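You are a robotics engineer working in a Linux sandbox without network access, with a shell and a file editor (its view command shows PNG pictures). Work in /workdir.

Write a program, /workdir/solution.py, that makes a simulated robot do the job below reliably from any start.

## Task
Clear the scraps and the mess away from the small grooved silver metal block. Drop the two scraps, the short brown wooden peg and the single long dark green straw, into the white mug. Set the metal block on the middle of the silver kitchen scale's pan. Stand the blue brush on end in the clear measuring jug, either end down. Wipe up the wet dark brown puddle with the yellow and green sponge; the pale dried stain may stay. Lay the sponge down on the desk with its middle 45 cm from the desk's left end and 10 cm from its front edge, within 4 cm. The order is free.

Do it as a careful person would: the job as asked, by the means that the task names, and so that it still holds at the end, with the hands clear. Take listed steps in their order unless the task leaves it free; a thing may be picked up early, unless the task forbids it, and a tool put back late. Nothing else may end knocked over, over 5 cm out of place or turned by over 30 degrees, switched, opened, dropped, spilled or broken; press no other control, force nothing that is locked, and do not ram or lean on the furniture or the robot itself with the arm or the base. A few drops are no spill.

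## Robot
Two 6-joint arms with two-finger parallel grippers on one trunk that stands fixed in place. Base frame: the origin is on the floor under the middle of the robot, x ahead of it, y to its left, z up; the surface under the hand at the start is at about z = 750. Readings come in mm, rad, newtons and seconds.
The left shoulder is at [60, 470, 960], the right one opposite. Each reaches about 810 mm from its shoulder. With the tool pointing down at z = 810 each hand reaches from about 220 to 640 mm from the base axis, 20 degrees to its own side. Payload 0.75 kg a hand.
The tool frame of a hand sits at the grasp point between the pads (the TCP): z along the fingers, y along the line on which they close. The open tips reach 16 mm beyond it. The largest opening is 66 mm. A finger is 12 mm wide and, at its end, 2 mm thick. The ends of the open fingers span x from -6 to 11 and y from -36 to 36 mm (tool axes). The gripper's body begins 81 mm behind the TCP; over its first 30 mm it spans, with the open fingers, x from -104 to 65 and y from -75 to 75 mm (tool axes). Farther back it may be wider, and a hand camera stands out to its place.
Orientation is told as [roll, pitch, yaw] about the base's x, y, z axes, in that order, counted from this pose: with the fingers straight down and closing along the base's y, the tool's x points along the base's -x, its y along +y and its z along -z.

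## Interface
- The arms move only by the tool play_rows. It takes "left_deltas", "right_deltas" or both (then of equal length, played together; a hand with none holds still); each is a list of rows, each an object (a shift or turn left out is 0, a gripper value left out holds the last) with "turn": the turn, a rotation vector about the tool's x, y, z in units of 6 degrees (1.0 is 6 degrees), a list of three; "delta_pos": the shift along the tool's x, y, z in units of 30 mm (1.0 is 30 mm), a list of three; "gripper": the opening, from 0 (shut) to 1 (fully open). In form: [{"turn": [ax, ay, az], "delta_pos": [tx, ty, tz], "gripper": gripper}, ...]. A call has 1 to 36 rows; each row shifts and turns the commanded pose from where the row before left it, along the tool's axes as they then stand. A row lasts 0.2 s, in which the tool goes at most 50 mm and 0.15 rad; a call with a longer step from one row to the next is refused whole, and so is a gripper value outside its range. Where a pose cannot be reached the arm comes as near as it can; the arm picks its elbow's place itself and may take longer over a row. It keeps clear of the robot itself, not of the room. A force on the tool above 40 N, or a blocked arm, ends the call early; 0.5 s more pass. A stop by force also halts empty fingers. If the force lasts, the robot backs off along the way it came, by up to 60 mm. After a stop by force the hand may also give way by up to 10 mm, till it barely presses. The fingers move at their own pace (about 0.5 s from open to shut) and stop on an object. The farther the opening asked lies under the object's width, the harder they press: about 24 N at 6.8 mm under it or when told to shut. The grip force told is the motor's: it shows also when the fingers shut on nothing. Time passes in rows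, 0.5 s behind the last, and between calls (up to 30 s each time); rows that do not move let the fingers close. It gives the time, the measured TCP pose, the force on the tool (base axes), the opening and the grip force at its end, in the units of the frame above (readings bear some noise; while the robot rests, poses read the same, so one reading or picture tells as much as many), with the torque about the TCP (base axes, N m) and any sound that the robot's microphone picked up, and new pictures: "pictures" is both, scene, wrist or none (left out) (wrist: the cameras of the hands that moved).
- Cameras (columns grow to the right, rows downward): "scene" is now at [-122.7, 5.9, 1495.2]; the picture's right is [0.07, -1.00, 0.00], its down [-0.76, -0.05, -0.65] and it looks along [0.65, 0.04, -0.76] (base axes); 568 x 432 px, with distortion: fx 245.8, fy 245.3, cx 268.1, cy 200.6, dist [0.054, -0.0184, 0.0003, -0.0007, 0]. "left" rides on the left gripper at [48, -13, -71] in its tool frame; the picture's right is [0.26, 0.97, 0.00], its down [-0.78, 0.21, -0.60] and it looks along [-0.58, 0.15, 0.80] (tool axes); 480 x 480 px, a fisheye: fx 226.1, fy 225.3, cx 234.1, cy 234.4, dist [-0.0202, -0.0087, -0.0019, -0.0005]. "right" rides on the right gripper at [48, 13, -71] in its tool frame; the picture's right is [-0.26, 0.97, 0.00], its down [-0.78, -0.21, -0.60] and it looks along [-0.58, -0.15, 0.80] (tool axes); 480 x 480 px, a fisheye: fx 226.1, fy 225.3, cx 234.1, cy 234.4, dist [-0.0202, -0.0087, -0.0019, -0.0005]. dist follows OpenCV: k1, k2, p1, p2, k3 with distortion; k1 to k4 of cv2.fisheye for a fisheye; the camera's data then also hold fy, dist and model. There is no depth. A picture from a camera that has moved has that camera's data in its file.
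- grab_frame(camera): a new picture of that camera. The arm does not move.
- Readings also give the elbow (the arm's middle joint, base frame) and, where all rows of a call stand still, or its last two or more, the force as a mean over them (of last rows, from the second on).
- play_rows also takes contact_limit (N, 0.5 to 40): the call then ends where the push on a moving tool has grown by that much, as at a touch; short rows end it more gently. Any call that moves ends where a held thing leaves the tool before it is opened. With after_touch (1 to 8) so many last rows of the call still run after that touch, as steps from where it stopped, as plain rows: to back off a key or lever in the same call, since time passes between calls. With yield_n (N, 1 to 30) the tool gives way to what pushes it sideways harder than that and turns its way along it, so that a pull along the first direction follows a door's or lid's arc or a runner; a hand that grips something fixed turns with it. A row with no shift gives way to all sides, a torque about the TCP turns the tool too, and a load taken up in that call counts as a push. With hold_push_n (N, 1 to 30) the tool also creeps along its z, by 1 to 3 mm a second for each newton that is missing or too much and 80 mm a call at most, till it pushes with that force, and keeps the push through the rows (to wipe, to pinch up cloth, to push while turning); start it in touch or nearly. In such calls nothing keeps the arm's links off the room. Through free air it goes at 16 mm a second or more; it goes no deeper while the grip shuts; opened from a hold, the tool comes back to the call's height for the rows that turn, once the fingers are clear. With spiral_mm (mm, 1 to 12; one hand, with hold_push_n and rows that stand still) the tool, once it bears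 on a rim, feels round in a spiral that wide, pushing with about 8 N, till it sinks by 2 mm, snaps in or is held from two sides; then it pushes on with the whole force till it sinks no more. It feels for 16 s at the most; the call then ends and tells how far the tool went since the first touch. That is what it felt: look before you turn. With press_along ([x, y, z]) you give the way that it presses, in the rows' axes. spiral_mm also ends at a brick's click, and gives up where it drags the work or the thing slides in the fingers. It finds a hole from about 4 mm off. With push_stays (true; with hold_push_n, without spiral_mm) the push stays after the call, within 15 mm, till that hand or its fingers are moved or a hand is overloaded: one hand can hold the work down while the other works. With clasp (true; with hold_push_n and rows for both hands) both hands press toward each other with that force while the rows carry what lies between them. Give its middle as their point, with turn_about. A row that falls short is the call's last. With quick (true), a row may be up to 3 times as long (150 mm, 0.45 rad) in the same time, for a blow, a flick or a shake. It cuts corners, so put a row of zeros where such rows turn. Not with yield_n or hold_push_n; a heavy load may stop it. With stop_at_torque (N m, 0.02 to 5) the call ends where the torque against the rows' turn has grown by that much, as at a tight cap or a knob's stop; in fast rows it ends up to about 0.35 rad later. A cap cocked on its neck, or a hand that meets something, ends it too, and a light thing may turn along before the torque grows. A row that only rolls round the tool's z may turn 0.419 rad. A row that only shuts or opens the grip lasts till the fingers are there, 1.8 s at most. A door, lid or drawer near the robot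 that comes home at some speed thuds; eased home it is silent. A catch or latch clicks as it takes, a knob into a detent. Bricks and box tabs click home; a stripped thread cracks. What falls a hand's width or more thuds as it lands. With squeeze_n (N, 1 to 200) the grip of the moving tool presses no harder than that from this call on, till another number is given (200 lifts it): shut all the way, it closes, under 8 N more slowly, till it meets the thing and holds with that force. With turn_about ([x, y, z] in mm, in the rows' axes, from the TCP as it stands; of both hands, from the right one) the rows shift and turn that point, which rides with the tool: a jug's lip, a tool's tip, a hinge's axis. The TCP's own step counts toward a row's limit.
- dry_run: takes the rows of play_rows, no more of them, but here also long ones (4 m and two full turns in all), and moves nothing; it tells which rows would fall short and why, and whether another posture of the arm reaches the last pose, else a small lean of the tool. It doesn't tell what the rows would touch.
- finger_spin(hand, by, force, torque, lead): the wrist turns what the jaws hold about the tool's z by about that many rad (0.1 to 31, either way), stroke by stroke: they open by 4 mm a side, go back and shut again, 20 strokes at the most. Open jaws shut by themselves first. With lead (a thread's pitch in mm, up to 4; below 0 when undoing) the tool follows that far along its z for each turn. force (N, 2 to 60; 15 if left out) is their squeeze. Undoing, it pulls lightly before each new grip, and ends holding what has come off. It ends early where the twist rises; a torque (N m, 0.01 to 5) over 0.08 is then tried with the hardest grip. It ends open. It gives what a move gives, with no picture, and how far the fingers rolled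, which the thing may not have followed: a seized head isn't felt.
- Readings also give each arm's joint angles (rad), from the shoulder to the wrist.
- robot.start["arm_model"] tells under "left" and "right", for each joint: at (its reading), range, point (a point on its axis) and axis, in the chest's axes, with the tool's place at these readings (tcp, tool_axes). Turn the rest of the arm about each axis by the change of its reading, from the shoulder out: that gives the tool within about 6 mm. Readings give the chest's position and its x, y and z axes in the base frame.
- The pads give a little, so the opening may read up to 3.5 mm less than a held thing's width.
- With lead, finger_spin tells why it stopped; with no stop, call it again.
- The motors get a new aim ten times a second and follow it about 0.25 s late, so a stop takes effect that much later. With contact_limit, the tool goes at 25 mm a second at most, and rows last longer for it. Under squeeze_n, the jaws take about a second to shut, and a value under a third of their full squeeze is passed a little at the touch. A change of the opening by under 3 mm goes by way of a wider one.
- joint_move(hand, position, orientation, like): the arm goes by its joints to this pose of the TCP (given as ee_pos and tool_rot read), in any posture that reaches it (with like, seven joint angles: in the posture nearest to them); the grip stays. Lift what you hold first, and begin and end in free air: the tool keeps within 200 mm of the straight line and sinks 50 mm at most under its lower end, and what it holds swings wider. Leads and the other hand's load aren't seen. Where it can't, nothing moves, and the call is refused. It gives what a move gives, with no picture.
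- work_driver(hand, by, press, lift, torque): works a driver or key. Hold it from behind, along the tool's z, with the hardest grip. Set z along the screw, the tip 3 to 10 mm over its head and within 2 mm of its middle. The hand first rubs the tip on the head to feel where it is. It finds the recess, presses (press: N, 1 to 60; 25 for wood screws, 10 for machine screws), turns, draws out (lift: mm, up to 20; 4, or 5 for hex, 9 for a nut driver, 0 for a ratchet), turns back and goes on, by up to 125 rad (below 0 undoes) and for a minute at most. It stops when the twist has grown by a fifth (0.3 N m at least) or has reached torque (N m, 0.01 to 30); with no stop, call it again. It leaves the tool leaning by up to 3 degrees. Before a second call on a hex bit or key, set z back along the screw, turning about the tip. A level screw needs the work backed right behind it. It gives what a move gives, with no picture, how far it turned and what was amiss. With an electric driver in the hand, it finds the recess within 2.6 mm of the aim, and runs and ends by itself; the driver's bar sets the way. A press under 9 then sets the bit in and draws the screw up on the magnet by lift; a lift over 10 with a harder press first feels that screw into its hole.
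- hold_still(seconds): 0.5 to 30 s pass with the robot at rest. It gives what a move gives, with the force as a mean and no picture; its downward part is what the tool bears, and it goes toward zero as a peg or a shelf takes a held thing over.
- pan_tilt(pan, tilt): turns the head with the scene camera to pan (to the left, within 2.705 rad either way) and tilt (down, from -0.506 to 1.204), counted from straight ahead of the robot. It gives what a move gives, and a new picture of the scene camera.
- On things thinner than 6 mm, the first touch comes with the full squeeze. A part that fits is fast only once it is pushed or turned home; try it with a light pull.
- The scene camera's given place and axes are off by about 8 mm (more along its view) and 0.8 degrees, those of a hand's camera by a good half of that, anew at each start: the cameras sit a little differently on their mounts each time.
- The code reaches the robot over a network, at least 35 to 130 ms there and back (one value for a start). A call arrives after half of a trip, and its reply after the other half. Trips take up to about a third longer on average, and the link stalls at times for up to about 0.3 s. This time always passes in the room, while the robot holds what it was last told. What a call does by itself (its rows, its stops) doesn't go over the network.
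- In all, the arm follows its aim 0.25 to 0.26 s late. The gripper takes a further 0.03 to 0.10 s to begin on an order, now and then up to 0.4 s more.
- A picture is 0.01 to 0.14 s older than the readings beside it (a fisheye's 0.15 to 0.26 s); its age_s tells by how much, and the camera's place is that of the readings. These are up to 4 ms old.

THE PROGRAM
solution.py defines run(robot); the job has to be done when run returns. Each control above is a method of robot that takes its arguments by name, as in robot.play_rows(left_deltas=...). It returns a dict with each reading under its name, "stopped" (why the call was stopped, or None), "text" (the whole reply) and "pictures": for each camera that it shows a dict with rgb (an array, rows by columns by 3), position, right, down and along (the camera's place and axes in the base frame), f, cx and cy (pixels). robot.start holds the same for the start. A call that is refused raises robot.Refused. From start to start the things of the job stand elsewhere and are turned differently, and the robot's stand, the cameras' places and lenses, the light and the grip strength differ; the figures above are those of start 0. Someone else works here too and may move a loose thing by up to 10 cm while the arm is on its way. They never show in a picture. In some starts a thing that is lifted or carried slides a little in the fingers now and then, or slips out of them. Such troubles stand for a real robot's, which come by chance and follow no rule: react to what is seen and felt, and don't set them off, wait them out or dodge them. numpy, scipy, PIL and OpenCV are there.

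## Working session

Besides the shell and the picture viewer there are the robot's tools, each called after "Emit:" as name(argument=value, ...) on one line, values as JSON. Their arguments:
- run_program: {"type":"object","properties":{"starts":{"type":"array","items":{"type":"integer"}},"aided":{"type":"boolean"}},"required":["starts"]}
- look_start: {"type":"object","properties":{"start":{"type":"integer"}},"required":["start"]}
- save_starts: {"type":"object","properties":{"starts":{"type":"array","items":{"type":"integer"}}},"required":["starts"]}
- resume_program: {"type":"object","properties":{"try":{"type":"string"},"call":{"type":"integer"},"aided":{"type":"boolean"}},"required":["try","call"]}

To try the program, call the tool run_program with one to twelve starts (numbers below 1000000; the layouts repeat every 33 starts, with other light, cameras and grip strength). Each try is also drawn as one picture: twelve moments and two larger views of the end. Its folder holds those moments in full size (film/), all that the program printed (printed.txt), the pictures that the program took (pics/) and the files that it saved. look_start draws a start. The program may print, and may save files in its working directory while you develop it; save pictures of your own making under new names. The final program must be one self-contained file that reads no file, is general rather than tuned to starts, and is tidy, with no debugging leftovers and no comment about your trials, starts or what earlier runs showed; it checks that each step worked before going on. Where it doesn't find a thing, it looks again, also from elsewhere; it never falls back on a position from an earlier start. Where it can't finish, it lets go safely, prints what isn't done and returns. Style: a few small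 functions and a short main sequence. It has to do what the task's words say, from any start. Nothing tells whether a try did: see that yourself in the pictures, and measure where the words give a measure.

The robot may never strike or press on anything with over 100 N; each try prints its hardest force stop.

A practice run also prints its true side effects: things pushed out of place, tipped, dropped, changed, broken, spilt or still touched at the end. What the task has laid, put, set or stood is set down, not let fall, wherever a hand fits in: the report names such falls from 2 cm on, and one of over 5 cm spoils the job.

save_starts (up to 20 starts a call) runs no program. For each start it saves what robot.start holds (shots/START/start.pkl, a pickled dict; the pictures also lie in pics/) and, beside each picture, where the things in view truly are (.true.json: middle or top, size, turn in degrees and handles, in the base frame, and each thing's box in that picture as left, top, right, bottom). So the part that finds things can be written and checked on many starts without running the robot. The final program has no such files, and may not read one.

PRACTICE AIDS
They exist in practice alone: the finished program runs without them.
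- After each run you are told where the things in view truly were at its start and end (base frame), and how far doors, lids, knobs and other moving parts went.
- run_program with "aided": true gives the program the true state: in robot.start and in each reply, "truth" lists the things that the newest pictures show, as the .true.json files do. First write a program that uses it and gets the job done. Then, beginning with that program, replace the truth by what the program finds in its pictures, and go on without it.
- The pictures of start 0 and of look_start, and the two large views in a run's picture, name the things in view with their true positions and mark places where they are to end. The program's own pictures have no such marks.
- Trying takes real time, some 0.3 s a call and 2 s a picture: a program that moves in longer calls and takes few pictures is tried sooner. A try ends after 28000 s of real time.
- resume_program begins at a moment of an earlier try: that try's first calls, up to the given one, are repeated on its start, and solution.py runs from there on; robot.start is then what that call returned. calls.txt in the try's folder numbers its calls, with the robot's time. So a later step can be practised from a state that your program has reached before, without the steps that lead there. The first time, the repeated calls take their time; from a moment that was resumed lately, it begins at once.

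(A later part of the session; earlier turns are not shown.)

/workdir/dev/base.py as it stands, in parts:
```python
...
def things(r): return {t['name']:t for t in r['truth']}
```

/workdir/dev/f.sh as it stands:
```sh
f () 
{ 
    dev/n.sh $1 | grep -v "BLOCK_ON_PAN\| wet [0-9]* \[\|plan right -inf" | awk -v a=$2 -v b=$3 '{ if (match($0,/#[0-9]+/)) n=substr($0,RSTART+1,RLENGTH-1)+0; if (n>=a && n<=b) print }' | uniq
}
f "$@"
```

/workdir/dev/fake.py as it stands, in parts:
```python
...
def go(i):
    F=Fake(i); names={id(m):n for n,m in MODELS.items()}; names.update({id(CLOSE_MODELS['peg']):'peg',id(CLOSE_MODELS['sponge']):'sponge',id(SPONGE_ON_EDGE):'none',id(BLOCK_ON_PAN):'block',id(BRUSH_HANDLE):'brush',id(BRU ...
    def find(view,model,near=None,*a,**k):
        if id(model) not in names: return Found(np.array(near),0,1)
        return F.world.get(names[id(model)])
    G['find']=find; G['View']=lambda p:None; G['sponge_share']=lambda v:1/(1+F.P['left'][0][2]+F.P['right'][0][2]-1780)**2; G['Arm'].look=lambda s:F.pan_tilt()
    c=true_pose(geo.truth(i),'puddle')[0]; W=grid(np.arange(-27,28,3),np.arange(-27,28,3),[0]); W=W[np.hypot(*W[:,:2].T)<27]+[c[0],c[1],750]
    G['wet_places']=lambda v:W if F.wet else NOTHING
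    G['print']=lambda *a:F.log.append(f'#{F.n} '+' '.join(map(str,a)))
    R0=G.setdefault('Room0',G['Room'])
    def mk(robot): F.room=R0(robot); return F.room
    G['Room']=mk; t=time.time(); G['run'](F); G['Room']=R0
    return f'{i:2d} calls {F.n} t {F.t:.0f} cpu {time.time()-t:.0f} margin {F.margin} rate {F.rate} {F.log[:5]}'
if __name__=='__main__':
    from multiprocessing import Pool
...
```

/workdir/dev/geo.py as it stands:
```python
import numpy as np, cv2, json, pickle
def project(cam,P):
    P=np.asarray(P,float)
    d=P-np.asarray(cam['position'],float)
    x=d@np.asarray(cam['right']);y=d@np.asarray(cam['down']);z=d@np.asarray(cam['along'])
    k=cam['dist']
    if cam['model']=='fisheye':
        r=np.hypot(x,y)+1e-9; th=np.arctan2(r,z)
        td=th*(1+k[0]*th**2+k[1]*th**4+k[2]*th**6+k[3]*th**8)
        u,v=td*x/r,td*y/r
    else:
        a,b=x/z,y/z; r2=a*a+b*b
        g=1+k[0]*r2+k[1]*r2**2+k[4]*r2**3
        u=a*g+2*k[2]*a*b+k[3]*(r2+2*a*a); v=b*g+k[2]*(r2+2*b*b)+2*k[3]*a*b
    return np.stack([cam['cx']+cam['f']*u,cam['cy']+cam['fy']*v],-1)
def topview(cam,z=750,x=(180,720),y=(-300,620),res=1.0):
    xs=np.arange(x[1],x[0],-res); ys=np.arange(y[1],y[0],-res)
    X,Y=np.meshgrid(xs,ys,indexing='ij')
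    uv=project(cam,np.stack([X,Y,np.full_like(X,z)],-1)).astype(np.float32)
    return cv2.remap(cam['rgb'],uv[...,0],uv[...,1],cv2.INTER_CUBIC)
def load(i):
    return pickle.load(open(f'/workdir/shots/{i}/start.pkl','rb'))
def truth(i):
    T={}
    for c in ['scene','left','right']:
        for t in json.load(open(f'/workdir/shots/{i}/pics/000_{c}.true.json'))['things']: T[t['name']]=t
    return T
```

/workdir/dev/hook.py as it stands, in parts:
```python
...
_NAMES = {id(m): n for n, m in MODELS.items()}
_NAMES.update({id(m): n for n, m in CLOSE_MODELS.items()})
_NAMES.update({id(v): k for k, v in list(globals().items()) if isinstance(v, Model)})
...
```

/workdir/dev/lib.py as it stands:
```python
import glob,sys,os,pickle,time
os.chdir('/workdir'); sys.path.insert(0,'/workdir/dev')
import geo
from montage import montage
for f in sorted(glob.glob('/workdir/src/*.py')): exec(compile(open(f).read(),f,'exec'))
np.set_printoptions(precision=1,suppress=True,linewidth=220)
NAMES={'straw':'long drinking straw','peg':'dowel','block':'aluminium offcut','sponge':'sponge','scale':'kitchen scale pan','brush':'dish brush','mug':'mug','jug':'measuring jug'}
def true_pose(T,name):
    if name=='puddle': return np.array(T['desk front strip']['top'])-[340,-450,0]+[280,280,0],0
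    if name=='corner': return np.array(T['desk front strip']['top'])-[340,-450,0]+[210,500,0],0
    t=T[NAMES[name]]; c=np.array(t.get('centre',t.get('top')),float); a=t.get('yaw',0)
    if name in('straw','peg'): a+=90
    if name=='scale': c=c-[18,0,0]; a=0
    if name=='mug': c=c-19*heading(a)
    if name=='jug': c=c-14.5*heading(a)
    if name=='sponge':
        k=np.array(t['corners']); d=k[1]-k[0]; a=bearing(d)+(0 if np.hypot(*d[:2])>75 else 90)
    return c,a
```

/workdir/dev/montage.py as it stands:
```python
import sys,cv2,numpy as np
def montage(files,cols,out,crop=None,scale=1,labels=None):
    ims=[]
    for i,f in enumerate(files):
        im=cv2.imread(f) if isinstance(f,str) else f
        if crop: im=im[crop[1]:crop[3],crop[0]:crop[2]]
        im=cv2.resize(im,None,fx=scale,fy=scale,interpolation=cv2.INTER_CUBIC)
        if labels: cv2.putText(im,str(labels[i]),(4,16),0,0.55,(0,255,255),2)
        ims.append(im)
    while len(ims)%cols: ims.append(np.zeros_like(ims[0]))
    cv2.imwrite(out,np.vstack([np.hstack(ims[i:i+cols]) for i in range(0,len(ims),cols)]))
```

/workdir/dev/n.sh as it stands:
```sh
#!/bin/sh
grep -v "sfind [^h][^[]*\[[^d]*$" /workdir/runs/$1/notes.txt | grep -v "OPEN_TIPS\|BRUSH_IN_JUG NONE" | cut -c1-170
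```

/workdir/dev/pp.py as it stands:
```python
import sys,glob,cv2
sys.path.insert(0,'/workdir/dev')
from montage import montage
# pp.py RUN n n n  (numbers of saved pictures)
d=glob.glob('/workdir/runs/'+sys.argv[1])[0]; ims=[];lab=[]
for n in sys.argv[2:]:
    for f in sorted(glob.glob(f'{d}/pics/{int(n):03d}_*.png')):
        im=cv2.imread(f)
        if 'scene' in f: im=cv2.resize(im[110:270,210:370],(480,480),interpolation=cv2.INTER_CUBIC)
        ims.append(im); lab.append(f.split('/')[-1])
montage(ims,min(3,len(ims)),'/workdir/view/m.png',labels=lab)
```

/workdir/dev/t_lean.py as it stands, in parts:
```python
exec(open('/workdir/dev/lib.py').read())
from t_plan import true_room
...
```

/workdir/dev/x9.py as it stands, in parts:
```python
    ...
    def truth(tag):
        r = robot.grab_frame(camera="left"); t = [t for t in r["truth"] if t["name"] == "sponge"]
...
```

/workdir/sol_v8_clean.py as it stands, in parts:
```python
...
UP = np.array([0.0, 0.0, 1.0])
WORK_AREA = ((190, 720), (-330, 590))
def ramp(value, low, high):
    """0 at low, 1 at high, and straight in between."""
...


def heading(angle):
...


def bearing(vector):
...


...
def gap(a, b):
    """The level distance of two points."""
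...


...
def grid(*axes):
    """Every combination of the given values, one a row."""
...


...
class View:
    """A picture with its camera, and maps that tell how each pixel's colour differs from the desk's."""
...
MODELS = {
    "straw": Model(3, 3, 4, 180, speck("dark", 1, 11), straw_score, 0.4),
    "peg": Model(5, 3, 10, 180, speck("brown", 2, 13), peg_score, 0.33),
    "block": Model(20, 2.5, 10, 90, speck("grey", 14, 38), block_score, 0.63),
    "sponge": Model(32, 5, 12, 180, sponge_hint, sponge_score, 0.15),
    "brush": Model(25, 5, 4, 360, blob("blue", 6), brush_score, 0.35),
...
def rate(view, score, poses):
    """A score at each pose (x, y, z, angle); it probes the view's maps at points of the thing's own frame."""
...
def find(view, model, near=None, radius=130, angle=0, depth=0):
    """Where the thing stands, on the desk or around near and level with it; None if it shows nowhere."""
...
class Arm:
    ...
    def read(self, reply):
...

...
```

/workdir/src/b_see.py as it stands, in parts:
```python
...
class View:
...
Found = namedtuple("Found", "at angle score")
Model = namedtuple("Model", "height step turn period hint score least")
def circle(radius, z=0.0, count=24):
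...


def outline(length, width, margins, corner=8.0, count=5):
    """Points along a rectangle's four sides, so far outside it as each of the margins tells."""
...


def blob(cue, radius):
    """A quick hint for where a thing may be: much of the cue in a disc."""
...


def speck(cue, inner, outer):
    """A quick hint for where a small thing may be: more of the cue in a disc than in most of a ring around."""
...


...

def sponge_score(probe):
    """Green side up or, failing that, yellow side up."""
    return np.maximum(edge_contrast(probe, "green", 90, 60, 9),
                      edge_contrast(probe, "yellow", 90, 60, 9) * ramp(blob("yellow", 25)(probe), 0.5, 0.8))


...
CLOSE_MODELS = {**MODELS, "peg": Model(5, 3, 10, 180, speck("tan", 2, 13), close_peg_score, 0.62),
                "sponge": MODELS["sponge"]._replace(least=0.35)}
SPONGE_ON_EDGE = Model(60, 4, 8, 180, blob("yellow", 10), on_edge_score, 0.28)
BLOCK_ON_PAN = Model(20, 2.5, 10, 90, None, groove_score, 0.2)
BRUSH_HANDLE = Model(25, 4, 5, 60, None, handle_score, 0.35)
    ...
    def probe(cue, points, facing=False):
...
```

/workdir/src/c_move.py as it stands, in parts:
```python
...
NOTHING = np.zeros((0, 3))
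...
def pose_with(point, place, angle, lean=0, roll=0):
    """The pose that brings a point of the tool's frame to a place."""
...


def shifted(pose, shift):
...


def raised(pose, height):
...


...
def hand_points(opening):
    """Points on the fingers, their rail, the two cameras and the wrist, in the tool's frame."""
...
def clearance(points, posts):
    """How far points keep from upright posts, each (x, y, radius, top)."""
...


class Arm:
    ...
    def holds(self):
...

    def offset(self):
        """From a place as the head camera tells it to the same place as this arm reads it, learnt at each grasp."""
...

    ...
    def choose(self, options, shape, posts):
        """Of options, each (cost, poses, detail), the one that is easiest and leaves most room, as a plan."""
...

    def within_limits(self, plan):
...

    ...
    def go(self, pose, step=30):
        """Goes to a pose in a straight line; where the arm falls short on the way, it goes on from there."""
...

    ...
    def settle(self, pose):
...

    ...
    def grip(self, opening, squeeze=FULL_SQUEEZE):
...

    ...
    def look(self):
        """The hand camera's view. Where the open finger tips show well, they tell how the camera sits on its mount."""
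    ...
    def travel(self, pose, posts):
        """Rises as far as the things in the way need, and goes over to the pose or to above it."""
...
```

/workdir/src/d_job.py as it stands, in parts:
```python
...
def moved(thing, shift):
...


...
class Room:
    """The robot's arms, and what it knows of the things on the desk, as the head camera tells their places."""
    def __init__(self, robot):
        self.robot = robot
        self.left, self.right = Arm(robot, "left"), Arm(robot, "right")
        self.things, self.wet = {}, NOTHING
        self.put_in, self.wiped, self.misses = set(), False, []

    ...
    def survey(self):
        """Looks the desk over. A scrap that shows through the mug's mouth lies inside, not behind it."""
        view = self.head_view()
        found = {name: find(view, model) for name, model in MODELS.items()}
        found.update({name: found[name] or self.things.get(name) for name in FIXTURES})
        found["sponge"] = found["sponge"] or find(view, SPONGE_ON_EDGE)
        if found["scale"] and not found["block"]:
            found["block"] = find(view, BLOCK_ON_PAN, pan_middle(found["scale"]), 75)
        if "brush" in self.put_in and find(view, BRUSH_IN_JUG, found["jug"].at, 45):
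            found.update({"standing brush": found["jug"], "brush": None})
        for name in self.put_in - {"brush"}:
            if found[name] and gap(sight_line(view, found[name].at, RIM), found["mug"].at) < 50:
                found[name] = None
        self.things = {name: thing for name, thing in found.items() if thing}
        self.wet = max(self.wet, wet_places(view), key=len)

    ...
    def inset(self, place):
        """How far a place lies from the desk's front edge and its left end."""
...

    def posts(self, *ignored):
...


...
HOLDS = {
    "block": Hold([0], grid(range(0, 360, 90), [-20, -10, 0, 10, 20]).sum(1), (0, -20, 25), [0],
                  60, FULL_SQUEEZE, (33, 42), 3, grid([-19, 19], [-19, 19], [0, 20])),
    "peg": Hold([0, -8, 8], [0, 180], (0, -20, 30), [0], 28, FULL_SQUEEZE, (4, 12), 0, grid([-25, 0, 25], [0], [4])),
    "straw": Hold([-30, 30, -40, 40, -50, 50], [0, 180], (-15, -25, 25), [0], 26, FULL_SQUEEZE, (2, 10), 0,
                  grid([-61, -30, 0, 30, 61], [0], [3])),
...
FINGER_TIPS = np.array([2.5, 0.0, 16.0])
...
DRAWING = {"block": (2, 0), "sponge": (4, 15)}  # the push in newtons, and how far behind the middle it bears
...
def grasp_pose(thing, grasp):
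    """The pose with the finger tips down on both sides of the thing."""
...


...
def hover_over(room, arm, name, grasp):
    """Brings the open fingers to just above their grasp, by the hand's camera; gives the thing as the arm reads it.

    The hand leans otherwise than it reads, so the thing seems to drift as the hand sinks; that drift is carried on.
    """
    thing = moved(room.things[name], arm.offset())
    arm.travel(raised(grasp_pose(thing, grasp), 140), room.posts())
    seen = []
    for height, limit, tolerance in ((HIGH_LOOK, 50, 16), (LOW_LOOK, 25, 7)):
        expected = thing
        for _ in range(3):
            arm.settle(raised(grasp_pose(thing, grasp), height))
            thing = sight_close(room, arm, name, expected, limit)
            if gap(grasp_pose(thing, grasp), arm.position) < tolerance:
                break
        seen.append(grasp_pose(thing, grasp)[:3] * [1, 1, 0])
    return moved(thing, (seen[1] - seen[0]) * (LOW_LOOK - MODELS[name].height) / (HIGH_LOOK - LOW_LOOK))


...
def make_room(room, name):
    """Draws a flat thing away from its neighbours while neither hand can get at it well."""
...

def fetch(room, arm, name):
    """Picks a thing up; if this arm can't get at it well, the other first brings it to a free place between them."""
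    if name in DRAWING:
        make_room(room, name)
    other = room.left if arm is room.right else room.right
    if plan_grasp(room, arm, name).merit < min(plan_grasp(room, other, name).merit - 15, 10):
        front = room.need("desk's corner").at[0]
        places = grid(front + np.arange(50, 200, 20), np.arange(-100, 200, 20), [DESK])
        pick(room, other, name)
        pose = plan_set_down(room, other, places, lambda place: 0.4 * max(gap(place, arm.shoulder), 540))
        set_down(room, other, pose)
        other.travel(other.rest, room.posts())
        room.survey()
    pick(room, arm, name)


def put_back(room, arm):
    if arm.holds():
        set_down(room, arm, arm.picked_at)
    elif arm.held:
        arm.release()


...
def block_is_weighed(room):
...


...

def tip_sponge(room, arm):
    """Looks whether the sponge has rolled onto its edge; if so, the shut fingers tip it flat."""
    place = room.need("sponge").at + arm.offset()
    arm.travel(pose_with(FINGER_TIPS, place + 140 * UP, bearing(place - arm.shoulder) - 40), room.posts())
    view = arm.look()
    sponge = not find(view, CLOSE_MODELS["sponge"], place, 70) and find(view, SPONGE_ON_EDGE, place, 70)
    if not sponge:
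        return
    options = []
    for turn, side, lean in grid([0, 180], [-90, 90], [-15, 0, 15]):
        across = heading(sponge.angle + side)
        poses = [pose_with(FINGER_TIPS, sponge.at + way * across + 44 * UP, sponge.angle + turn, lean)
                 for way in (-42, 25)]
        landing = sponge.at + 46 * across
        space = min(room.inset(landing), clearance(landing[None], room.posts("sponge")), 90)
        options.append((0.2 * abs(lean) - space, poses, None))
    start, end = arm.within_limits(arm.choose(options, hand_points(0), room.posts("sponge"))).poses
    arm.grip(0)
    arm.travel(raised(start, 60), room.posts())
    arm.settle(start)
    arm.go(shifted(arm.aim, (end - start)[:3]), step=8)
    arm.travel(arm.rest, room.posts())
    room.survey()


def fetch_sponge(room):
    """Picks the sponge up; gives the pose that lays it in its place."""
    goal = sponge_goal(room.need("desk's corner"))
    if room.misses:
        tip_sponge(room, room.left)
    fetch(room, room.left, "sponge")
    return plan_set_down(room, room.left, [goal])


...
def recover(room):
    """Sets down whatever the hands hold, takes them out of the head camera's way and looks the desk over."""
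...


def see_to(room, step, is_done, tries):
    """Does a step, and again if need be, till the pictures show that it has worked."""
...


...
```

Emit:
resume_program(try="040_start1003", call=35, aided=true)

```text
start 1003: the program ran to its end; ended at 85 s after 11 calls; force stops 0; side effects: extrusion tipped; sponge was laid on the spill, not wiped over it; picture: runs/043_start1003/film.png
truly, at the start (base frame, mm): dowel middle [364.0, -25.0, 754.0], turned -90.0 degrees; mug middle [431.0, 220.0, 797.0], turned -88.0 degrees; long drinking straw middle [319.0, 168.0, 753.0], turned 20.0 degrees; aluminium offcut middle [397.0, 52.0, 760.0], turned 115.0 degrees; kitchen scale pan top [398.0, -160.0, 768.0], turned -90.0 degrees; dish brush middle [240.0, 10.0, 770.0], turned -90.0 degrees; measuring jug middle [584.0, 66.0, 822.0], turned 93.0 degrees; sponge middle [424.0, 388.0, 766.0]; desk front strip top [340.0, -500.0, 750.0], turned -90.0 degrees; kitchen scale middle [380.0, -160.0, 759.0], turned -90.0 degrees; kitchen scale tare button middle [294.0, -215.0, 769.0], slid to -0.0 (shut 0.0, open 2.0); dial middle [540.0, 200.0, 798.0], turned to 0.0 degrees (shut 0.0, open 355.0)
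truly, at the end (base frame, mm): dowel middle [364.0, -25.0, 754.0], turned -90.0 degrees; mug middle [431.0, 220.0, 797.0], turned -88.0 degrees; long drinking straw middle [319.0, 168.0, 753.0], turned 20.0 degrees; aluminium offcut middle [388.0, 55.0, 769.0], turned 166.0 degrees; kitchen scale pan top [398.0, -160.0, 768.0], turned -90.0 degrees; dish brush middle [240.0, 10.0, 770.0], turned -90.0 degrees; measuring jug middle [584.0, 66.0, 822.0], turned 93.0 degrees; sponge middle [424.0, 388.0, 766.0]; desk front strip top [340.0, -500.0, 750.0], turned -90.0 degrees; kitchen scale tare button middle [294.0, -215.0, 769.0], slid to -0.0 (shut 0.0, open 2.0); control key middle [505.0, -418.0, 770.0], slid to -0.0 (shut 0.0, open 3.0); function key middle [514.0, -442.0, 770.0], slid to -0.0 (shut 0.0, open 3.0); alt key middle [522.0, -465.0, 770.0], slid to -0.0 (shut 0.0, open 3.0); shift key middle [525.0, -418.0, 771.0], slid to -0.0 (shut 0.0, open 3.0); letter z key middle [536.0, -447.0, 771.0], slid to -0.0 (shut 0.0, open 3.0); letter x key middle [542.0, -465.0, 771.0], slid to -0.0 (shut 0.0, open 3.0)
truly, parts that move: kitchen scale tare button slides from 0 (shut) to 2 (open) mm: -0 at the start, -0 to -0 on the way, -0 at the end; dial turns from 0 (shut) to 355 (open) degrees: 0 at the start, 0 to 0 on the way, 0 at the end; control key slides from 0 (shut) to 3 (open) mm: -0 at the start, -0 to -0 on the way, -0 at the end; function key slides from 0 (shut) to 3 (open) mm: -0 at the start, -0 to -0 on the way, -0 at the end; alt key slides from 0 (shut) to 3 (open) mm: -0 at the start, -0 to -0 on the way, -0 at the end; shift key slides from 0 (shut) to 3 (open) mm: -0 at the start, -0 to -0 on the way, -0 at the end; letter z key slides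 from 0 (shut) to 3 (open) mm: -0 at the start, -0 to -0 on the way, -0 at the end; letter x key slides from 0 (shut) to 3 (open) mm: -0 at the start, -0 to -0 on the way, -0 at the end
#1 {'name': 'aluminium offcut', 'centre': [388.0, 55.0, 769.0], 'size': [38.0, 38.0, 20.0], 'yaw': 166.0, 'tilt': 90, 'foot_top_z': [750.0, 788.0]}
#3 left [388.2  56.9 922.6] [388.0, 55.0, 769.0]
#5 left [389.8  56.  902.6] [388.0, 55.0, 769.0]
#8 right [359.2  -3.3 910. ] [388.0, 55.0, 769.0]
#10 right [359.2  -1.2 909.5] [388.0, 55.0, 769.0]
```

```bash
cd /workdir && ls runs/043_start1003/pics/*.png; python dev/pp.py 043_start1003 $(ls runs/043_start1003/pics/*.png | xargs -n1 basename | cut -c1-3 | sort -u | tail -5)
```

```text
runs/043_start1003/pics/046_scene.png
runs/043_start1003/pics/049_left.png
runs/043_start1003/pics/051_left.png
runs/043_start1003/pics/055_right.png
runs/043_start1003/pics/058_right.png
```

View /workdir/view/m.png

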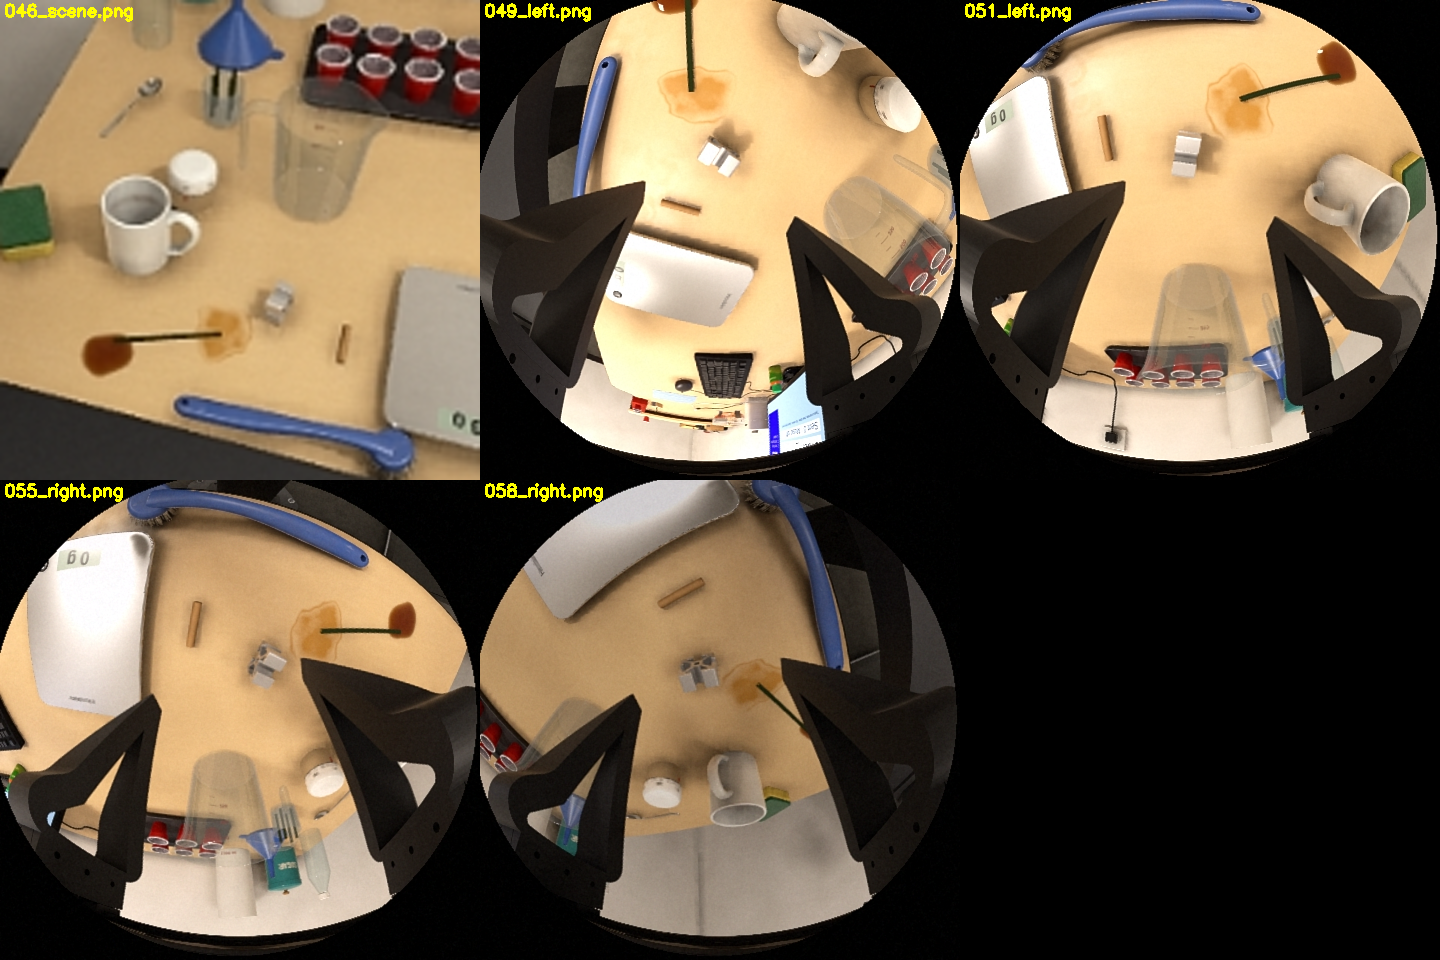

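```bash
cd /workdir && grep -h "wfind block" runs/0[23]*/notes.txt | sed 's/ d .*//' | awk '{print $NF}' | sort -n | head -20 | paste -s; cat runs/040_start1003/pics/050_left.json | head -c 900; cat > dev/t_side.py <<'E'
exec(open('/workdir/dev/lib.py').read())
import json
def loadpic(f):
    d=json.load(open(f[:-4]+'.json')); d=d.get('camera',d) if isinstance(d.get('camera'),dict) else d
    d['rgb']=cv2.imread(f)[...,::-1].copy(); return d
if __name__=='__main__':
    for n in ('050_left','055_left','062_left','070_left','074_left'):
        try:
            v=View(loadpic(f'runs/040_start1003/pics/{n}.png')); print(n,v.position,find(v,MODELS['block']._replace(least=0)))
        except Exception as e: print(n,repr(e))
E
python dev/t_side.py
```

```text
0.85	0.88	0.91	0.97	0.97	0.98	0.98	0.99	1.0	1.0	1.0	1.0	1.01	1.01	1.01	1.02	1.03	1.03	1.03	1.04
{"position": [358.5, 376.3, 1090.6], "right": [-0.5044, -0.8634, 0.0047], "down": [-0.6894, 0.406, 0.5999], "along": [-0.5198, 0.2993, -0.8001], "f": 226.1, "cx": 234.1, "cy": 234.4, "fy": 225.3, "dist": [-0.0202, -0.0087, -0.0019, -0.0005], "model": "fisheye", "age_s": 0.219}050_left [ 358.5  376.3 1090.6] Found(at=array([295.9, 234.2, 750. ]), angle=np.float64(25.166666666666664), score=np.float32(0.598521))
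055_left [ 445.8  140.6 1091.2] Found(at=array([441.4, 206.8, 750. ]), angle=np.float64(-45.0), score=np.float32(0.66802794))
062_left [409.6 242.6 956.8] Found(at=array([441.3, 290.8, 750. ]), angle=np.float64(-31.999999999999996), score=np.float32(0.5413924))
070_left [ 356.3  376.7 1086.5] Found(at=array([293.9, 235.2, 750. ]), angle=np.float64(24.833333333333332), score=np.float32(0.620775))
074_left [ 446.4  141.8 1085.7] Found(at=array([301.1, 224.7, 750. ]), angle=np.float64(-21.0), score=np.float32(0.7742021))
```

```bash
cd /workdir && python - <<'E'
def sub(path, old, new):
    s=open(path).read(); assert s.count(old)==1,(path,old,s.count(old)); open(path,'w').write(s.replace(old,new))
B='src/b_see.py'
sub(B,'''def sponge_score(probe):''','''def on_side_score(probe):
    """The block's narrow side: two bright pads with a groove between them, on the bare desk."""
    pads = [grid(side * np.array([8, 12, 16]), [-6, 0, 6], [0]) for side in (1, -1)]
    shine = np.minimum(*(probe("shine", pad).mean(-1) for pad in pads))
    around = probe("shine", np.vstack([outline(38, 20, [5], 2, 3), grid([-2, 2], [-6, 0, 6], [0])])).mean(-1)
    desk = probe("wood", circle(48, -19, 12)).mean(-1)
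    return (shine - around) * probe("grey", np.vstack(pads)).mean(-1) * ramp(desk, 0.3, 0.7)


def sponge_score(probe):''')
sub(B,'''SPONGE_ON_EDGE = Model(60, 4, 8, 180, blob("yellow", 10), on_edge_score, 0.28)
''','''ON_EDGE = {"sponge": Model(60, 4, 8, 180, blob("yellow", 10), on_edge_score, 0.28),
           "block": Model(38, 2.5, 10, 180, speck("grey", 10, 34), on_side_score, 0.2)}
''')
E
cat > dev/t_side2.py <<'E'
exec(open('/workdir/dev/t_side.py').read().split("if __name__")[0])
m=ON_EDGE['block']._replace(least=-1)
sh=lambda f:f'{f.at[:2]} {f.angle:.0f} {f.score:.2f}'
for f in sorted(glob.glob('runs/043_start1003/pics/*.png'))+sorted(glob.glob('runs/040_start1003/pics/*scene.png'))[2:14]:
    v=View(loadpic(f)); near=np.array([388,55,750.]) if v.close else None
    print(f[-14:],sh(find(v,m,near,70)),'flat',sh(find(v,MODELS['block']._replace(least=-1),near,70)))
out=[]
for i in range(0,73,2):
    v=View(geo.load(i)['pictures']['scene']); f=find(v,m); c=true_pose(geo.truth(i),'block')[0]
    out.append(f'{f.score:.2f}{"*" if gap(f.at,c)<40 else str(f.at[:2].round())}')
print(*out)
E
time python dev/t_side2.py
```

```text
/046_scene.png [460.5 200.5] 84 0.20 flat [711.2 214.2] -33 0.52
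s/049_left.png [393.4  46.4] -14 0.45 flat [401.9  55.3] -23 0.64
s/051_left.png [395.3  52.9] -20 0.37 flat [405.6  61.9] -29 0.55
/055_right.png [392.8  34.9] -12 0.31 flat [394.2  27.8] -26 0.52
/058_right.png [397.4  35.1] -8 0.32 flat [398.9  29.4] -24 0.62
/045_scene.png [460.8 201.8] 83 0.19 flat [711.5 214.4] -33 0.51
/046_scene.png [464.5 203.4] -71 0.22 flat [718.1 213. ] -34 0.51
/047_scene.png [526.9 190.1] -26 0.15 flat [711.1 217.1] -29 0.56
/066_scene.png [532.1 188.4] -8 0.15 flat [710.8 214.7] -34 0.52
/067_scene.png [390.6  59.6] -17 0.13 flat [717.6 213. ] -34 0.50
/068_scene.png [384.1  62. ] -19 0.14 flat [711.6 216.8] -31 0.52
/084_scene.png [460.8 206.6] -78 0.24 flat [710.1 213.2] -30 0.51
/085_scene.png [390.3  59.9] -17 0.13 flat [717.2 212.7] -29 0.52
/086_scene.png [460.1 212.1] -71 0.22 flat [708.9 215.7] -30 0.58
/103_scene.png [459.2 206. ] -76 0.18 flat [714.8 213.9] -34 0.49
/140_scene.png [531.6 188.6] -8 0.14 flat [714.2 213.8] -33 0.50
/174_scene.png [459.8 205.6] -71 0.20 flat [713.6 213.6] -27 0.50
0.14* 0.15* 0.14* 0.11[550. 282.] 0.17[426. 247.] 0.15* 0.12[536. 206.] 0.13[539. 321.] 0.13[531. 296.] 0.12* 0.14* 0.12* 0.13* 0.15[427. 230.] 0.14* 0.16* 0.16[426. 246.] 0.15* 0.18[604. 205.] 0.11* 0.11[453. 295.] 0.17* 0.12[547. 275.] 0.19[457. 193.] 0.11* 0.12* 0.17[483. 335.] 0.09[582. 289.] 0.14* 0.18[444. 362.] 0.17[462. 241.] 0.14* 0.15* 0.14[405. 271.] 0.16* 0.16* 0.15*
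real	0m32.344s
user	0m30.305s
sys	0m2.140s
```

```bash
cd /workdir && cat > dev/t_side3.py <<'E'
exec(open('/workdir/dev/t_side.py').read().split("if __name__")[0])
def lump(probe):
    ring=np.sort(probe("wood", circle(44, count=16)),-1)
    return blob("grey",11)(probe)*ramp(ring[:,2:].mean(-1),.55,.95)
m=Model(19,3,0,0,None,lump,-1)
sh=lambda f:f'{f.at[:2].round()} {f.score:.2f}'
for f in sorted(glob.glob('runs/040_start1003/pics/*scene.png'))[2:24]:
    v=View(loadpic(f))
    print(f[-14:],sh(find(v,m)),sh(find(v,m,np.array([388,55,750.]),10)))
out=[]
P=grid(*(np.arange(*s,3) for s in WORK_AREA),[769],[0])
for i in range(0,73,2):
    v=View(geo.load(i)['pictures']['scene']); c=true_pose(geo.truth(i),'block')[0]
    s=rate(v,lump,P); far=np.hypot(*(P[:,:2]-c[:2]).T)>40; j=(s*far).argmax()
    out.append(f'{s[~far].max():.2f}/{s[j]:.2f}{P[j,:2].astype(int)}')
print(*out)
E
time python dev/t_side3.py
```

```text
/045_scene.png [562. 206.] 0.99 [397.  60.] 0.70
/046_scene.png [568. 205.] 1.00 [399.  60.] 0.72
/047_scene.png [557. 214.] 1.00 [392.  63.] 0.71
/066_scene.png [561. 206.] 1.00 [396.  60.] 0.71
/067_scene.png [568. 205.] 1.00 [399.  60.] 0.73
/068_scene.png [557. 213.] 1.00 [392.  64.] 0.71
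/084_scene.png [561. 205.] 0.99 [394.  60.] 0.70
/085_scene.png [568. 206.] 1.00 [400.  60.] 0.74
/086_scene.png [558. 209.] 1.00 [392.  63.] 0.68
/103_scene.png [567. 206.] 0.99 [395.  60.] 0.71
/140_scene.png [561. 206.] 0.99 [395.  60.] 0.70
/174_scene.png [561. 206.] 0.99 [395.  60.] 0.71
/201_scene.png [561. 205.] 0.99 [396.  60.] 0.70
/206_scene.png [561. 205.] 0.99 [396.  60.] 0.70
/215_scene.png [561. 206.] 0.99 [396.  60.] 0.71
/270_scene.png [359.  57.] 0.55 [371.  55.] 0.44
/292_scene.png [561. 206.] 1.00 [396.  60.] 0.73
/293_scene.png [564. 204.] 1.00 [399.  59.] 0.73
/294_scene.png [558. 209.] 1.00 [391.  63.] 0.73
/308_scene.png [560. 210.] 1.00 [396.  60.] 0.71
/309_scene.png [567. 205.] 1.00 [398.  60.] 0.75
/310_scene.png [559. 211.] 1.00 [390.  63.] 0.71
0.52/0.81[568 249] 0.57/0.83[577 255] 0.48/0.96[634 261] 0.58/0.99[556 261] 0.55/0.78[718 234] 0.60/0.99[613 252] 0.56/0.96[583 210] 0.50/0.93[556 303] 0.48/0.99[556 309] 0.55/0.87[718 267] 0.51/0.97[562 246] 0.43/0.79[715 297] 0.51/0.92[568 255] 0.52/0.85[589 327] 0.54/0.95[559 246] 0.55/0.78[712 303] 0.61/1.00[541 261] 0.55/0.96[637 240] 0.61/0.64[ 661 -132] 0.51/0.85[583 306] 0.49/0.90[592 306] 0.52/0.97[568 276] 0.49/0.97[556 258] 0.60/0.95[562 207] 0.50/0.92[628 249] 0.51/0.88[568 264] 0.50/0.94[565 306] 0.53/0.76[589 303] 0.53/0.74[646 318] 0.52/0.94[592 282] 0.56/0.97[550 198] 0.45/0.92[571 255] 0.53/0.87[574 303] 0.55/0.82[703 249] 0.48/0.90[562 258] 0.57/0.99[619 255] 0.54/0.93[592 270]
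real	0m10.899s
user	0m10.692s
sys	0m0.372s
```

```bash
cd /workdir && cat > dev/t_side4.py <<'E'
exec(open('/workdir/dev/t_side.py').read().split("if __name__")[0])
m=ON_EDGE['block']._replace(least=-1)
sh=lambda f:f'{f.at[:2].round()} {f.angle:.0f} {f.score:.2f}'
out=[]
for f in sorted(glob.glob('runs/040_start10[02][1306]/pics/*[tf]t.png')):
    v=View(loadpic(f))
    if not 930<v.position[2]<1030: continue
    near=np.array([*v.position[:2],750.]); r=find(v,m,near,130); out.append((r.score,f[9:],sh(r)))
for o in sorted(out)[::-1][:30]: print(o[1:])
print(len(out))
E
time python dev/t_side4.py
```

```text
('start1003/pics/146_left.png', '[385.  46.] -21 0.43')
('start1003/pics/109_left.png', '[394.  47.] -16 0.36')
('start1003/pics/112_left.png', '[396.  47.] -15 0.35')
('start1020/pics/272_left.png', '[453. 337.] 23 0.28')
('start1006/pics/009_left.png', '[476.  35.] -73 0.26')
('start1003/pics/129_left.png', '[440. 179.] -85 0.25')
('start1020/pics/238_left.png', '[454. 334.] 16 0.25')
('start1006/pics/094_left.png', '[318.  27.] 49 0.24')
('start1003/pics/132_left.png', '[454. 282.] -7 0.24')
('start1003/pics/162_left.png', '[438. 179.] -87 0.24')
('start1003/pics/305_left.png', '[440. 176.] -85 0.24')
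('start1006/pics/145_left.png', '[409. 392.] -16 0.23')
('start1003/pics/165_left.png', '[437. 171.] -88 0.22')
('start1020/pics/149_left.png', '[329. 185.] 47 0.21')
('start1001/pics/101_left.png', '[422. 327.] -16 0.21')
('start1001/pics/083_left.png', '[320. -14.] 22 0.21')
('start1003/pics/062_left.png', '[543. 172.] -78 0.21')
('start1001/pics/134_left.png', '[412. 328.] -8 0.21')
('start1020/pics/242_left.png', '[435. 354.] -38 0.20')
('start1003/pics/321_left.png', '[439. 171.] -86 0.20')
('start1001/pics/011_left.png', '[306. 138.] 19 0.20')
('start1003/pics/099_left.png', '[383.  64.] -18 0.20')
('start1020/pics/222_left.png', '[444.  29.] -30 0.20')
('start1006/pics/112_left.png', '[401. 394.] -8 0.19')
('start1001/pics/104_left.png', '[431. 321.] -20 0.19')
('start1020/pics/010_left.png', '[289. 155.] -70 0.18')
('start1006/pics/115_left.png', '[413. 396.] -5 0.18')
('start1003/pics/219_left.png', '[349. 230.] 81 0.17')
('start1020/pics/093_left.png', '[316. 144.] -51 0.17')
('start1020/pics/054_left.png', '[315. 145.] -52 0.17')
45
real	0m12.974s
user	0m12.614s
sys	0m0.496s
```

```bash
cd /workdir && python - <<'E'
def sub(path, old, new):
    s=open(path).read(); assert s.count(old)==1,(path,old,s.count(old)); open(path,'w').write(s.replace(old,new))
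B='src/b_see.py'
sub(B,'''    around = probe("shine", np.vstack([outline(38, 20, [5], 2, 3), grid([-2, 2], [-6, 0, 6], [0])])).mean(-1)
    desk = probe("wood", circle(48, -19, 12)).mean(-1)
    return (shine - around) * probe("grey", np.vstack(pads)).mean(-1) * ramp(desk, 0.3, 0.7)
''','''    groove = probe("shine", grid([-2, 2], [-6, 0, 6], [0])).mean(-1)
    around = probe("shine", outline(38, 20, [5], 2, 3)).mean(-1)
    desk = probe("wood", np.vstack([circle(34, -19, 12), circle(44, -19, 12)])).mean(-1)
    return (shine - (2 * around + groove) / 3) * probe("grey", np.vstack(pads)).mean(-1) * ramp(desk, 0.4, 0.8)
''')
E
python dev/t_side4.py | head -12; python dev/t_side2.py | head -5
```

```text
('start1003/pics/146_left.png', '[385.  46.] -21 0.43')
('start1003/pics/109_left.png', '[394.  47.] -16 0.36')
('start1003/pics/112_left.png', '[396.  47.] -15 0.35')
('start1020/pics/149_left.png', '[329. 185.] 47 0.21')
('start1020/pics/238_left.png', '[454. 334.] 20 0.21')
('start1003/pics/129_left.png', '[439. 177.] 84 0.21')
('start1020/pics/272_left.png', '[453. 337.] 24 0.20')
('start1001/pics/011_left.png', '[306. 138.] 19 0.20')
('start1003/pics/305_left.png', '[440. 176.] -86 0.20')
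('start1003/pics/099_left.png', '[383.  64.] -18 0.20')
('start1003/pics/219_left.png', '[349. 231.] 72 0.19')
('start1003/pics/132_left.png', '[437. 170.] -89 0.19')
/046_scene.png [387.5  61.1] -19 0.14 flat [711.2 214.2] -33 0.52
s/049_left.png [393.4  46.4] -14 0.45 flat [401.9  55.3] -23 0.64
s/051_left.png [395.3  52.9] -20 0.37 flat [405.6  61.9] -29 0.55
/055_right.png [392.8  34.9] -12 0.31 flat [394.2  27.8] -26 0.52
/058_right.png [397.4  35.1] -8 0.32 flat [398.9  29.4] -24 0.62
```

```bash
cd /workdir && python - <<'E'
def sub(path, old, new):
    s=open(path).read(); assert s.count(old)==1,(path,old,s.count(old)); open(path,'w').write(s.replace(old,new))
B,C,D='src/b_see.py','src/c_move.py','src/d_job.py'
sub(B,'on_side_score, 0.2)}','on_side_score, 0.26)}')
sub(B,'''                "sponge": MODELS["sponge"]._replace(least=0.35)}''','''                "block": MODELS["block"]._replace(least=0.78), "sponge": MODELS["sponge"]._replace(least=0.35)}''')
sub(D,'find(view, SPONGE_ON_EDGE)\n','find(view, ON_EDGE["sponge"])\n')
sub(D,'self.things, self.wet = {}, NOTHING','self.things, self.handled, self.wet = {}, {}, NOTHING')
s=open(D).read()
a=s.index('def tip_sponge'); b=s.index('def fetch_sponge')
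s=s[:a]+s[b:]
new='''def plan_tipping(room, arm, name, thing):
    """The stroke by which the shut fingers tip a thing off its edge, toward the side where it has more room."""
    height, options = ON_EDGE[name].height, []
    for turn, side, lean in grid([0, 180], [-90, 90], [-15, 0, 15]):
        across = heading(thing.angle + side)
        poses = [pose_with(FINGER_TIPS, thing.at + way * across + 0.73 * height * UP, thing.angle + turn, lean)
                 for way in (-25 - 0.3 * height, 0.42 * height)]
        landing = thing.at + 0.77 * height * across
        space = min(room.inset(landing), clearance(landing[None], room.posts(name)), 90)
        options.append((0.2 * abs(lean) - space, poses, None))
    return arm.within_limits(arm.choose(options, hand_points(0), room.posts(name))).poses


def tip_flat(room, name):
    """Looks whether a thing that has been handled has rolled onto its edge, and if so tips it flat again."""
    place = room.things.get(name, room.handled[name]).at
    arm = min((room.left, room.right), key=lambda arm: gap(place, arm.shoulder))
    place = place + arm.offset()
    arm.travel(pose_with(FINGER_TIPS, place + 140 * UP, bearing(place - arm.shoulder) - 40), room.posts())
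    view = arm.look()
    thing = not find(view, CLOSE_MODELS[name], place, 110) and find(view, ON_EDGE[name], place, 110)
    if thing:
        start, end = plan_tipping(room, arm, name, thing)
        arm.grip(0)
        arm.travel(raised(start, 60), room.posts())
        arm.settle(start)
        arm.go(shifted(arm.aim, (end - start)[:3]), step=8)
    arm.travel(arm.rest, room.posts())
    room.survey()


'''
s=s.replace('def fetch(room, arm, name):',new+'def fetch(room, arm, name):')
open(D,'w').write(s)
sub(D,'''    if name in DRAWING:
        make_room(room, name)
''','''    if name in ON_EDGE and name in room.handled:
        tip_flat(room, name)
    if name in DRAWING:
        make_room(room, name)
''')
sub(D,'''    if room.misses:
        tip_sponge(room, room.left)
''','')
sub(D,'''    thing = moved(room.things[name], arm.offset())
    arm.travel(raised(grasp_pose(thing, grasp), 140), room.posts())
''','''    room.handled[name] = room.things[name]
    thing = moved(room.things[name], arm.offset())
    arm.travel(raised(grasp_pose(thing, grasp), 140), room.posts())
''')
sub(D,'''def put_back(room, arm):
    if arm.holds():
''','''def put_back(room, arm):
    """Sets down what the hand holds; a grip that has gone slack is shut anew before the thing is given up for lost."""
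    if arm.held and not arm.holds():
        arm.grip(0, HOLDS[arm.held].squeeze)
    if arm.holds():
''')
E
sed -i "s/id(SPONGE_ON_EDGE):'none'/id(ON_EDGE['sponge']):'none',id(ON_EDGE['block']):'none',id(CLOSE_MODELS['block']):'block'/" dev/fake.py
sed -i 's/^_NAMES.update({id(m): n for n, m in CLOSE_MODELS.items()})/&\n_NAMES.update({id(m): "EDGE " + n for n, m in ON_EDGE.items()})/' dev/hook.py
cat > dev/x14.py <<'E'

def resumed(robot):
    st = dict(robot.start); st.setdefault("chest position", [0, 0, 960])
    st["arm_model"] = {s: {"point": [None, [60, y, 0]]} for s, y in (("left", 470), ("right", -470))}
    robot.start = st
    return Room(robot)
def _run(robot):
    room = resumed(robot); room.handled["block"] = Found(np.array([396, 57, 750.]), 25, 1)
    recover(room)
    see_to(room, weigh_block, block_is_weighed, 3)
    print(block_is_weighed(room))
E
python dev/fake.py 3 13 | cut -c1-150; sh dev/build.sh dev/hook.py dev/x14.py
```

```text
 3 calls 195 t 299 cpu 6 margin (12, 2, 36, '-') rate (18, 1, '-') ['drag125 sponge', '#195 All done.']
13 calls 181 t 281 cpu 3 margin (14, 2, 37, '-') rate (12, 119, '-') ['#181 All done.']
1391 solution.py
```

Emit:
resume_program(try="040_start1003", call=35)

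```text
start 1003: the program ran to its end; ended at 290 s after 67 calls; force stops 0; side effects: extrusion tipped; sponge was laid on the spill, not wiped over it; picture: runs/044_start1003/film.png
truly, at the start (base frame, mm): dowel middle [364.0, -25.0, 754.0], turned -90.0 degrees; mug middle [431.0, 220.0, 797.0], turned -88.0 degrees; long drinking straw middle [319.0, 168.0, 753.0], turned 20.0 degrees; aluminium offcut middle [397.0, 52.0, 760.0], turned 115.0 degrees; kitchen scale pan top [398.0, -160.0, 768.0], turned -90.0 degrees; dish brush middle [240.0, 10.0, 770.0], turned -90.0 degrees; measuring jug middle [584.0, 66.0, 822.0], turned 93.0 degrees; sponge middle [424.0, 388.0, 766.0]; desk front strip top [340.0, -500.0, 750.0], turned -90.0 degrees; kitchen scale middle [380.0, -160.0, 759.0], turned -90.0 degrees; kitchen scale tare button middle [294.0, -215.0, 769.0], slid to -0.0 (shut 0.0, open 2.0); dial middle [540.0, 200.0, 798.0], turned to 0.0 degrees (shut 0.0, open 355.0)
truly, at the end (base frame, mm): dowel middle [364.0, -25.0, 754.0], turned -90.0 degrees; mug middle [431.0, 220.0, 797.0], turned -88.0 degrees; long drinking straw middle [319.0, 168.0, 753.0], turned 20.0 degrees; aluminium offcut middle [417.0, 108.0, 769.0], turned 150.0 degrees; kitchen scale pan top [398.0, -160.0, 768.0], turned -90.0 degrees; dish brush middle [240.0, 10.0, 770.0], turned -90.0 degrees; measuring jug middle [584.0, 66.0, 822.0], turned 93.0 degrees; sponge middle [424.0, 388.0, 766.0]; desk front strip top [340.0, -500.0, 750.0], turned -90.0 degrees; kitchen scale tare button middle [294.0, -215.0, 769.0], slid to -0.0 (shut 0.0, open 2.0); control key middle [505.0, -418.0, 770.0], slid to -0.0 (shut 0.0, open 3.0); function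 key middle [514.0, -442.0, 770.0], slid to -0.0 (shut 0.0, open 3.0); alt key middle [522.0, -465.0, 770.0], slid to -0.0 (shut 0.0, open 3.0); shift key middle [525.0, -418.0, 771.0], slid to -0.0 (shut 0.0, open 3.0); letter z key middle [536.0, -447.0, 771.0], slid to -0.0 (shut 0.0, open 3.0); letter x key middle [542.0, -465.0, 771.0], slid to -0.0 (shut 0.0, open 3.0)
truly, parts that move: kitchen scale tare button slides from 0 (shut) to 2 (open) mm: -0 at the start, -0 to -0 on the way, -0 at the end; dial turns from 0 (shut) to 355 (open) degrees: 0 at the start, 0 to 0 on the way, 0 at the end; control key slides from 0 (shut) to 3 (open) mm: -0 at the start, -0 to -0 on the way, -0 at the end; function key slides from 0 (shut) to 3 (open) mm: -0 at the start, -0 to -0 on the way, -0 at the end; alt key slides from 0 (shut) to 3 (open) mm: -0 at the start, -0 to -0 on the way, -0 at the end; shift key slides from 0 (shut) to 3 (open) mm: -0 at the start, -0 to -0 on the way, -0 at the end; letter z key slides from 0 (shut) to 3 (open) mm: -0 at the start, -0 to -0 on the way, -0 at the end; letter x key slides from 0 (shut) to 3 (open) mm: -0 at the start, -0 to -0 on the way, -0 at the end
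#23 the block is nowhere to be seen
#45 the block is nowhere to be seen
#66 the block is nowhere to be seen
#67 False
```

```bash
cd /workdir && bash dev/f.sh 044_start1003 0 100
```

```text
#3 SURVEY t 57.1 ['brush', 'peg', 'sponge', 'straw'] wet 201
   #5 wfind block NONE [399.9  55.8 750. ] -16.83 0.64 d [ 3.9 -1.2]
   #5 wfind EDGE block  [393.6  47.1 750. ] -18.83 0.4 d [-2.4 -9.9]
   plan left 110.39 [379.5  13.5 793.7 161.2   0.    0. ] room 21.26 
#12 SURVEY t 88.6 ['brush', 'peg', 'sponge', 'straw'] wet 203
   #17 wfind block NONE [253.6 153.8 750. ] 5.5 0.58
   #20 wfind block NONE [445.7 207.5 750. ] -42.5 0.67
   #23 wfind block NONE [406.1  63.8 750. ] -10.17 0.54
PRINT #23 the block is nowhere to be seen
#24 SURVEY t 134.9 ['brush', 'peg', 'sponge', 'straw'] wet 203
   #26 wfind block NONE [414.4  97.9 750. ] -7.83 0.61 d [18.4 40.9]
   #26 wfind EDGE block  [407.2  86.6 750. ] -10.33 0.35 d [11.2 29.6]
   plan left 118.15 [411.3 122.8 793.7 169.7   0.    0. ] room 23.58 
#34 SURVEY t 165.5 ['brush', 'peg', 'sponge', 'straw'] wet 204
   #39 wfind block NONE [290.  251.7 750. ] -20.0 0.58
   #42 wfind block NONE [306.9 222.7 750. ] -20.5 0.75
   #45 wfind block NONE [397.3  32.5 750. ] -8.5 0.57
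PRINT #45 the block is nowhere to be seen
#46 SURVEY t 212.8 ['brush', 'peg', 'sponge', 'straw'] wet 204
   #48 wfind block NONE [406.3  67.9 750. ] -24.67 0.63 d [10.3 10.9]
   #48 wfind EDGE block  [397.9  59.3 750. ] -31.67 0.37 d [1.9 2.3]
   plan left 107.0 [377.3  29.2 793.8 -31.7  15.    0. ] room 14.0 
#55 SURVEY t 240.0 ['brush', 'peg', 'sponge', 'straw'] wet 204
   #60 wfind block NONE [258.5 152.1 750. ] 9.33 0.58
   #63 wfind block NONE [305.4 222.8 750. ] -23.67 0.76
   #66 wfind block NONE [418.3  73.6 750. ] -19.5 0.51
PRINT #66 the block is nowhere to be seen
#67 SURVEY t 289.6 ['brush', 'peg', 'sponge', 'straw'] wet 204
PRINT #67 False
cpu 58.73
```

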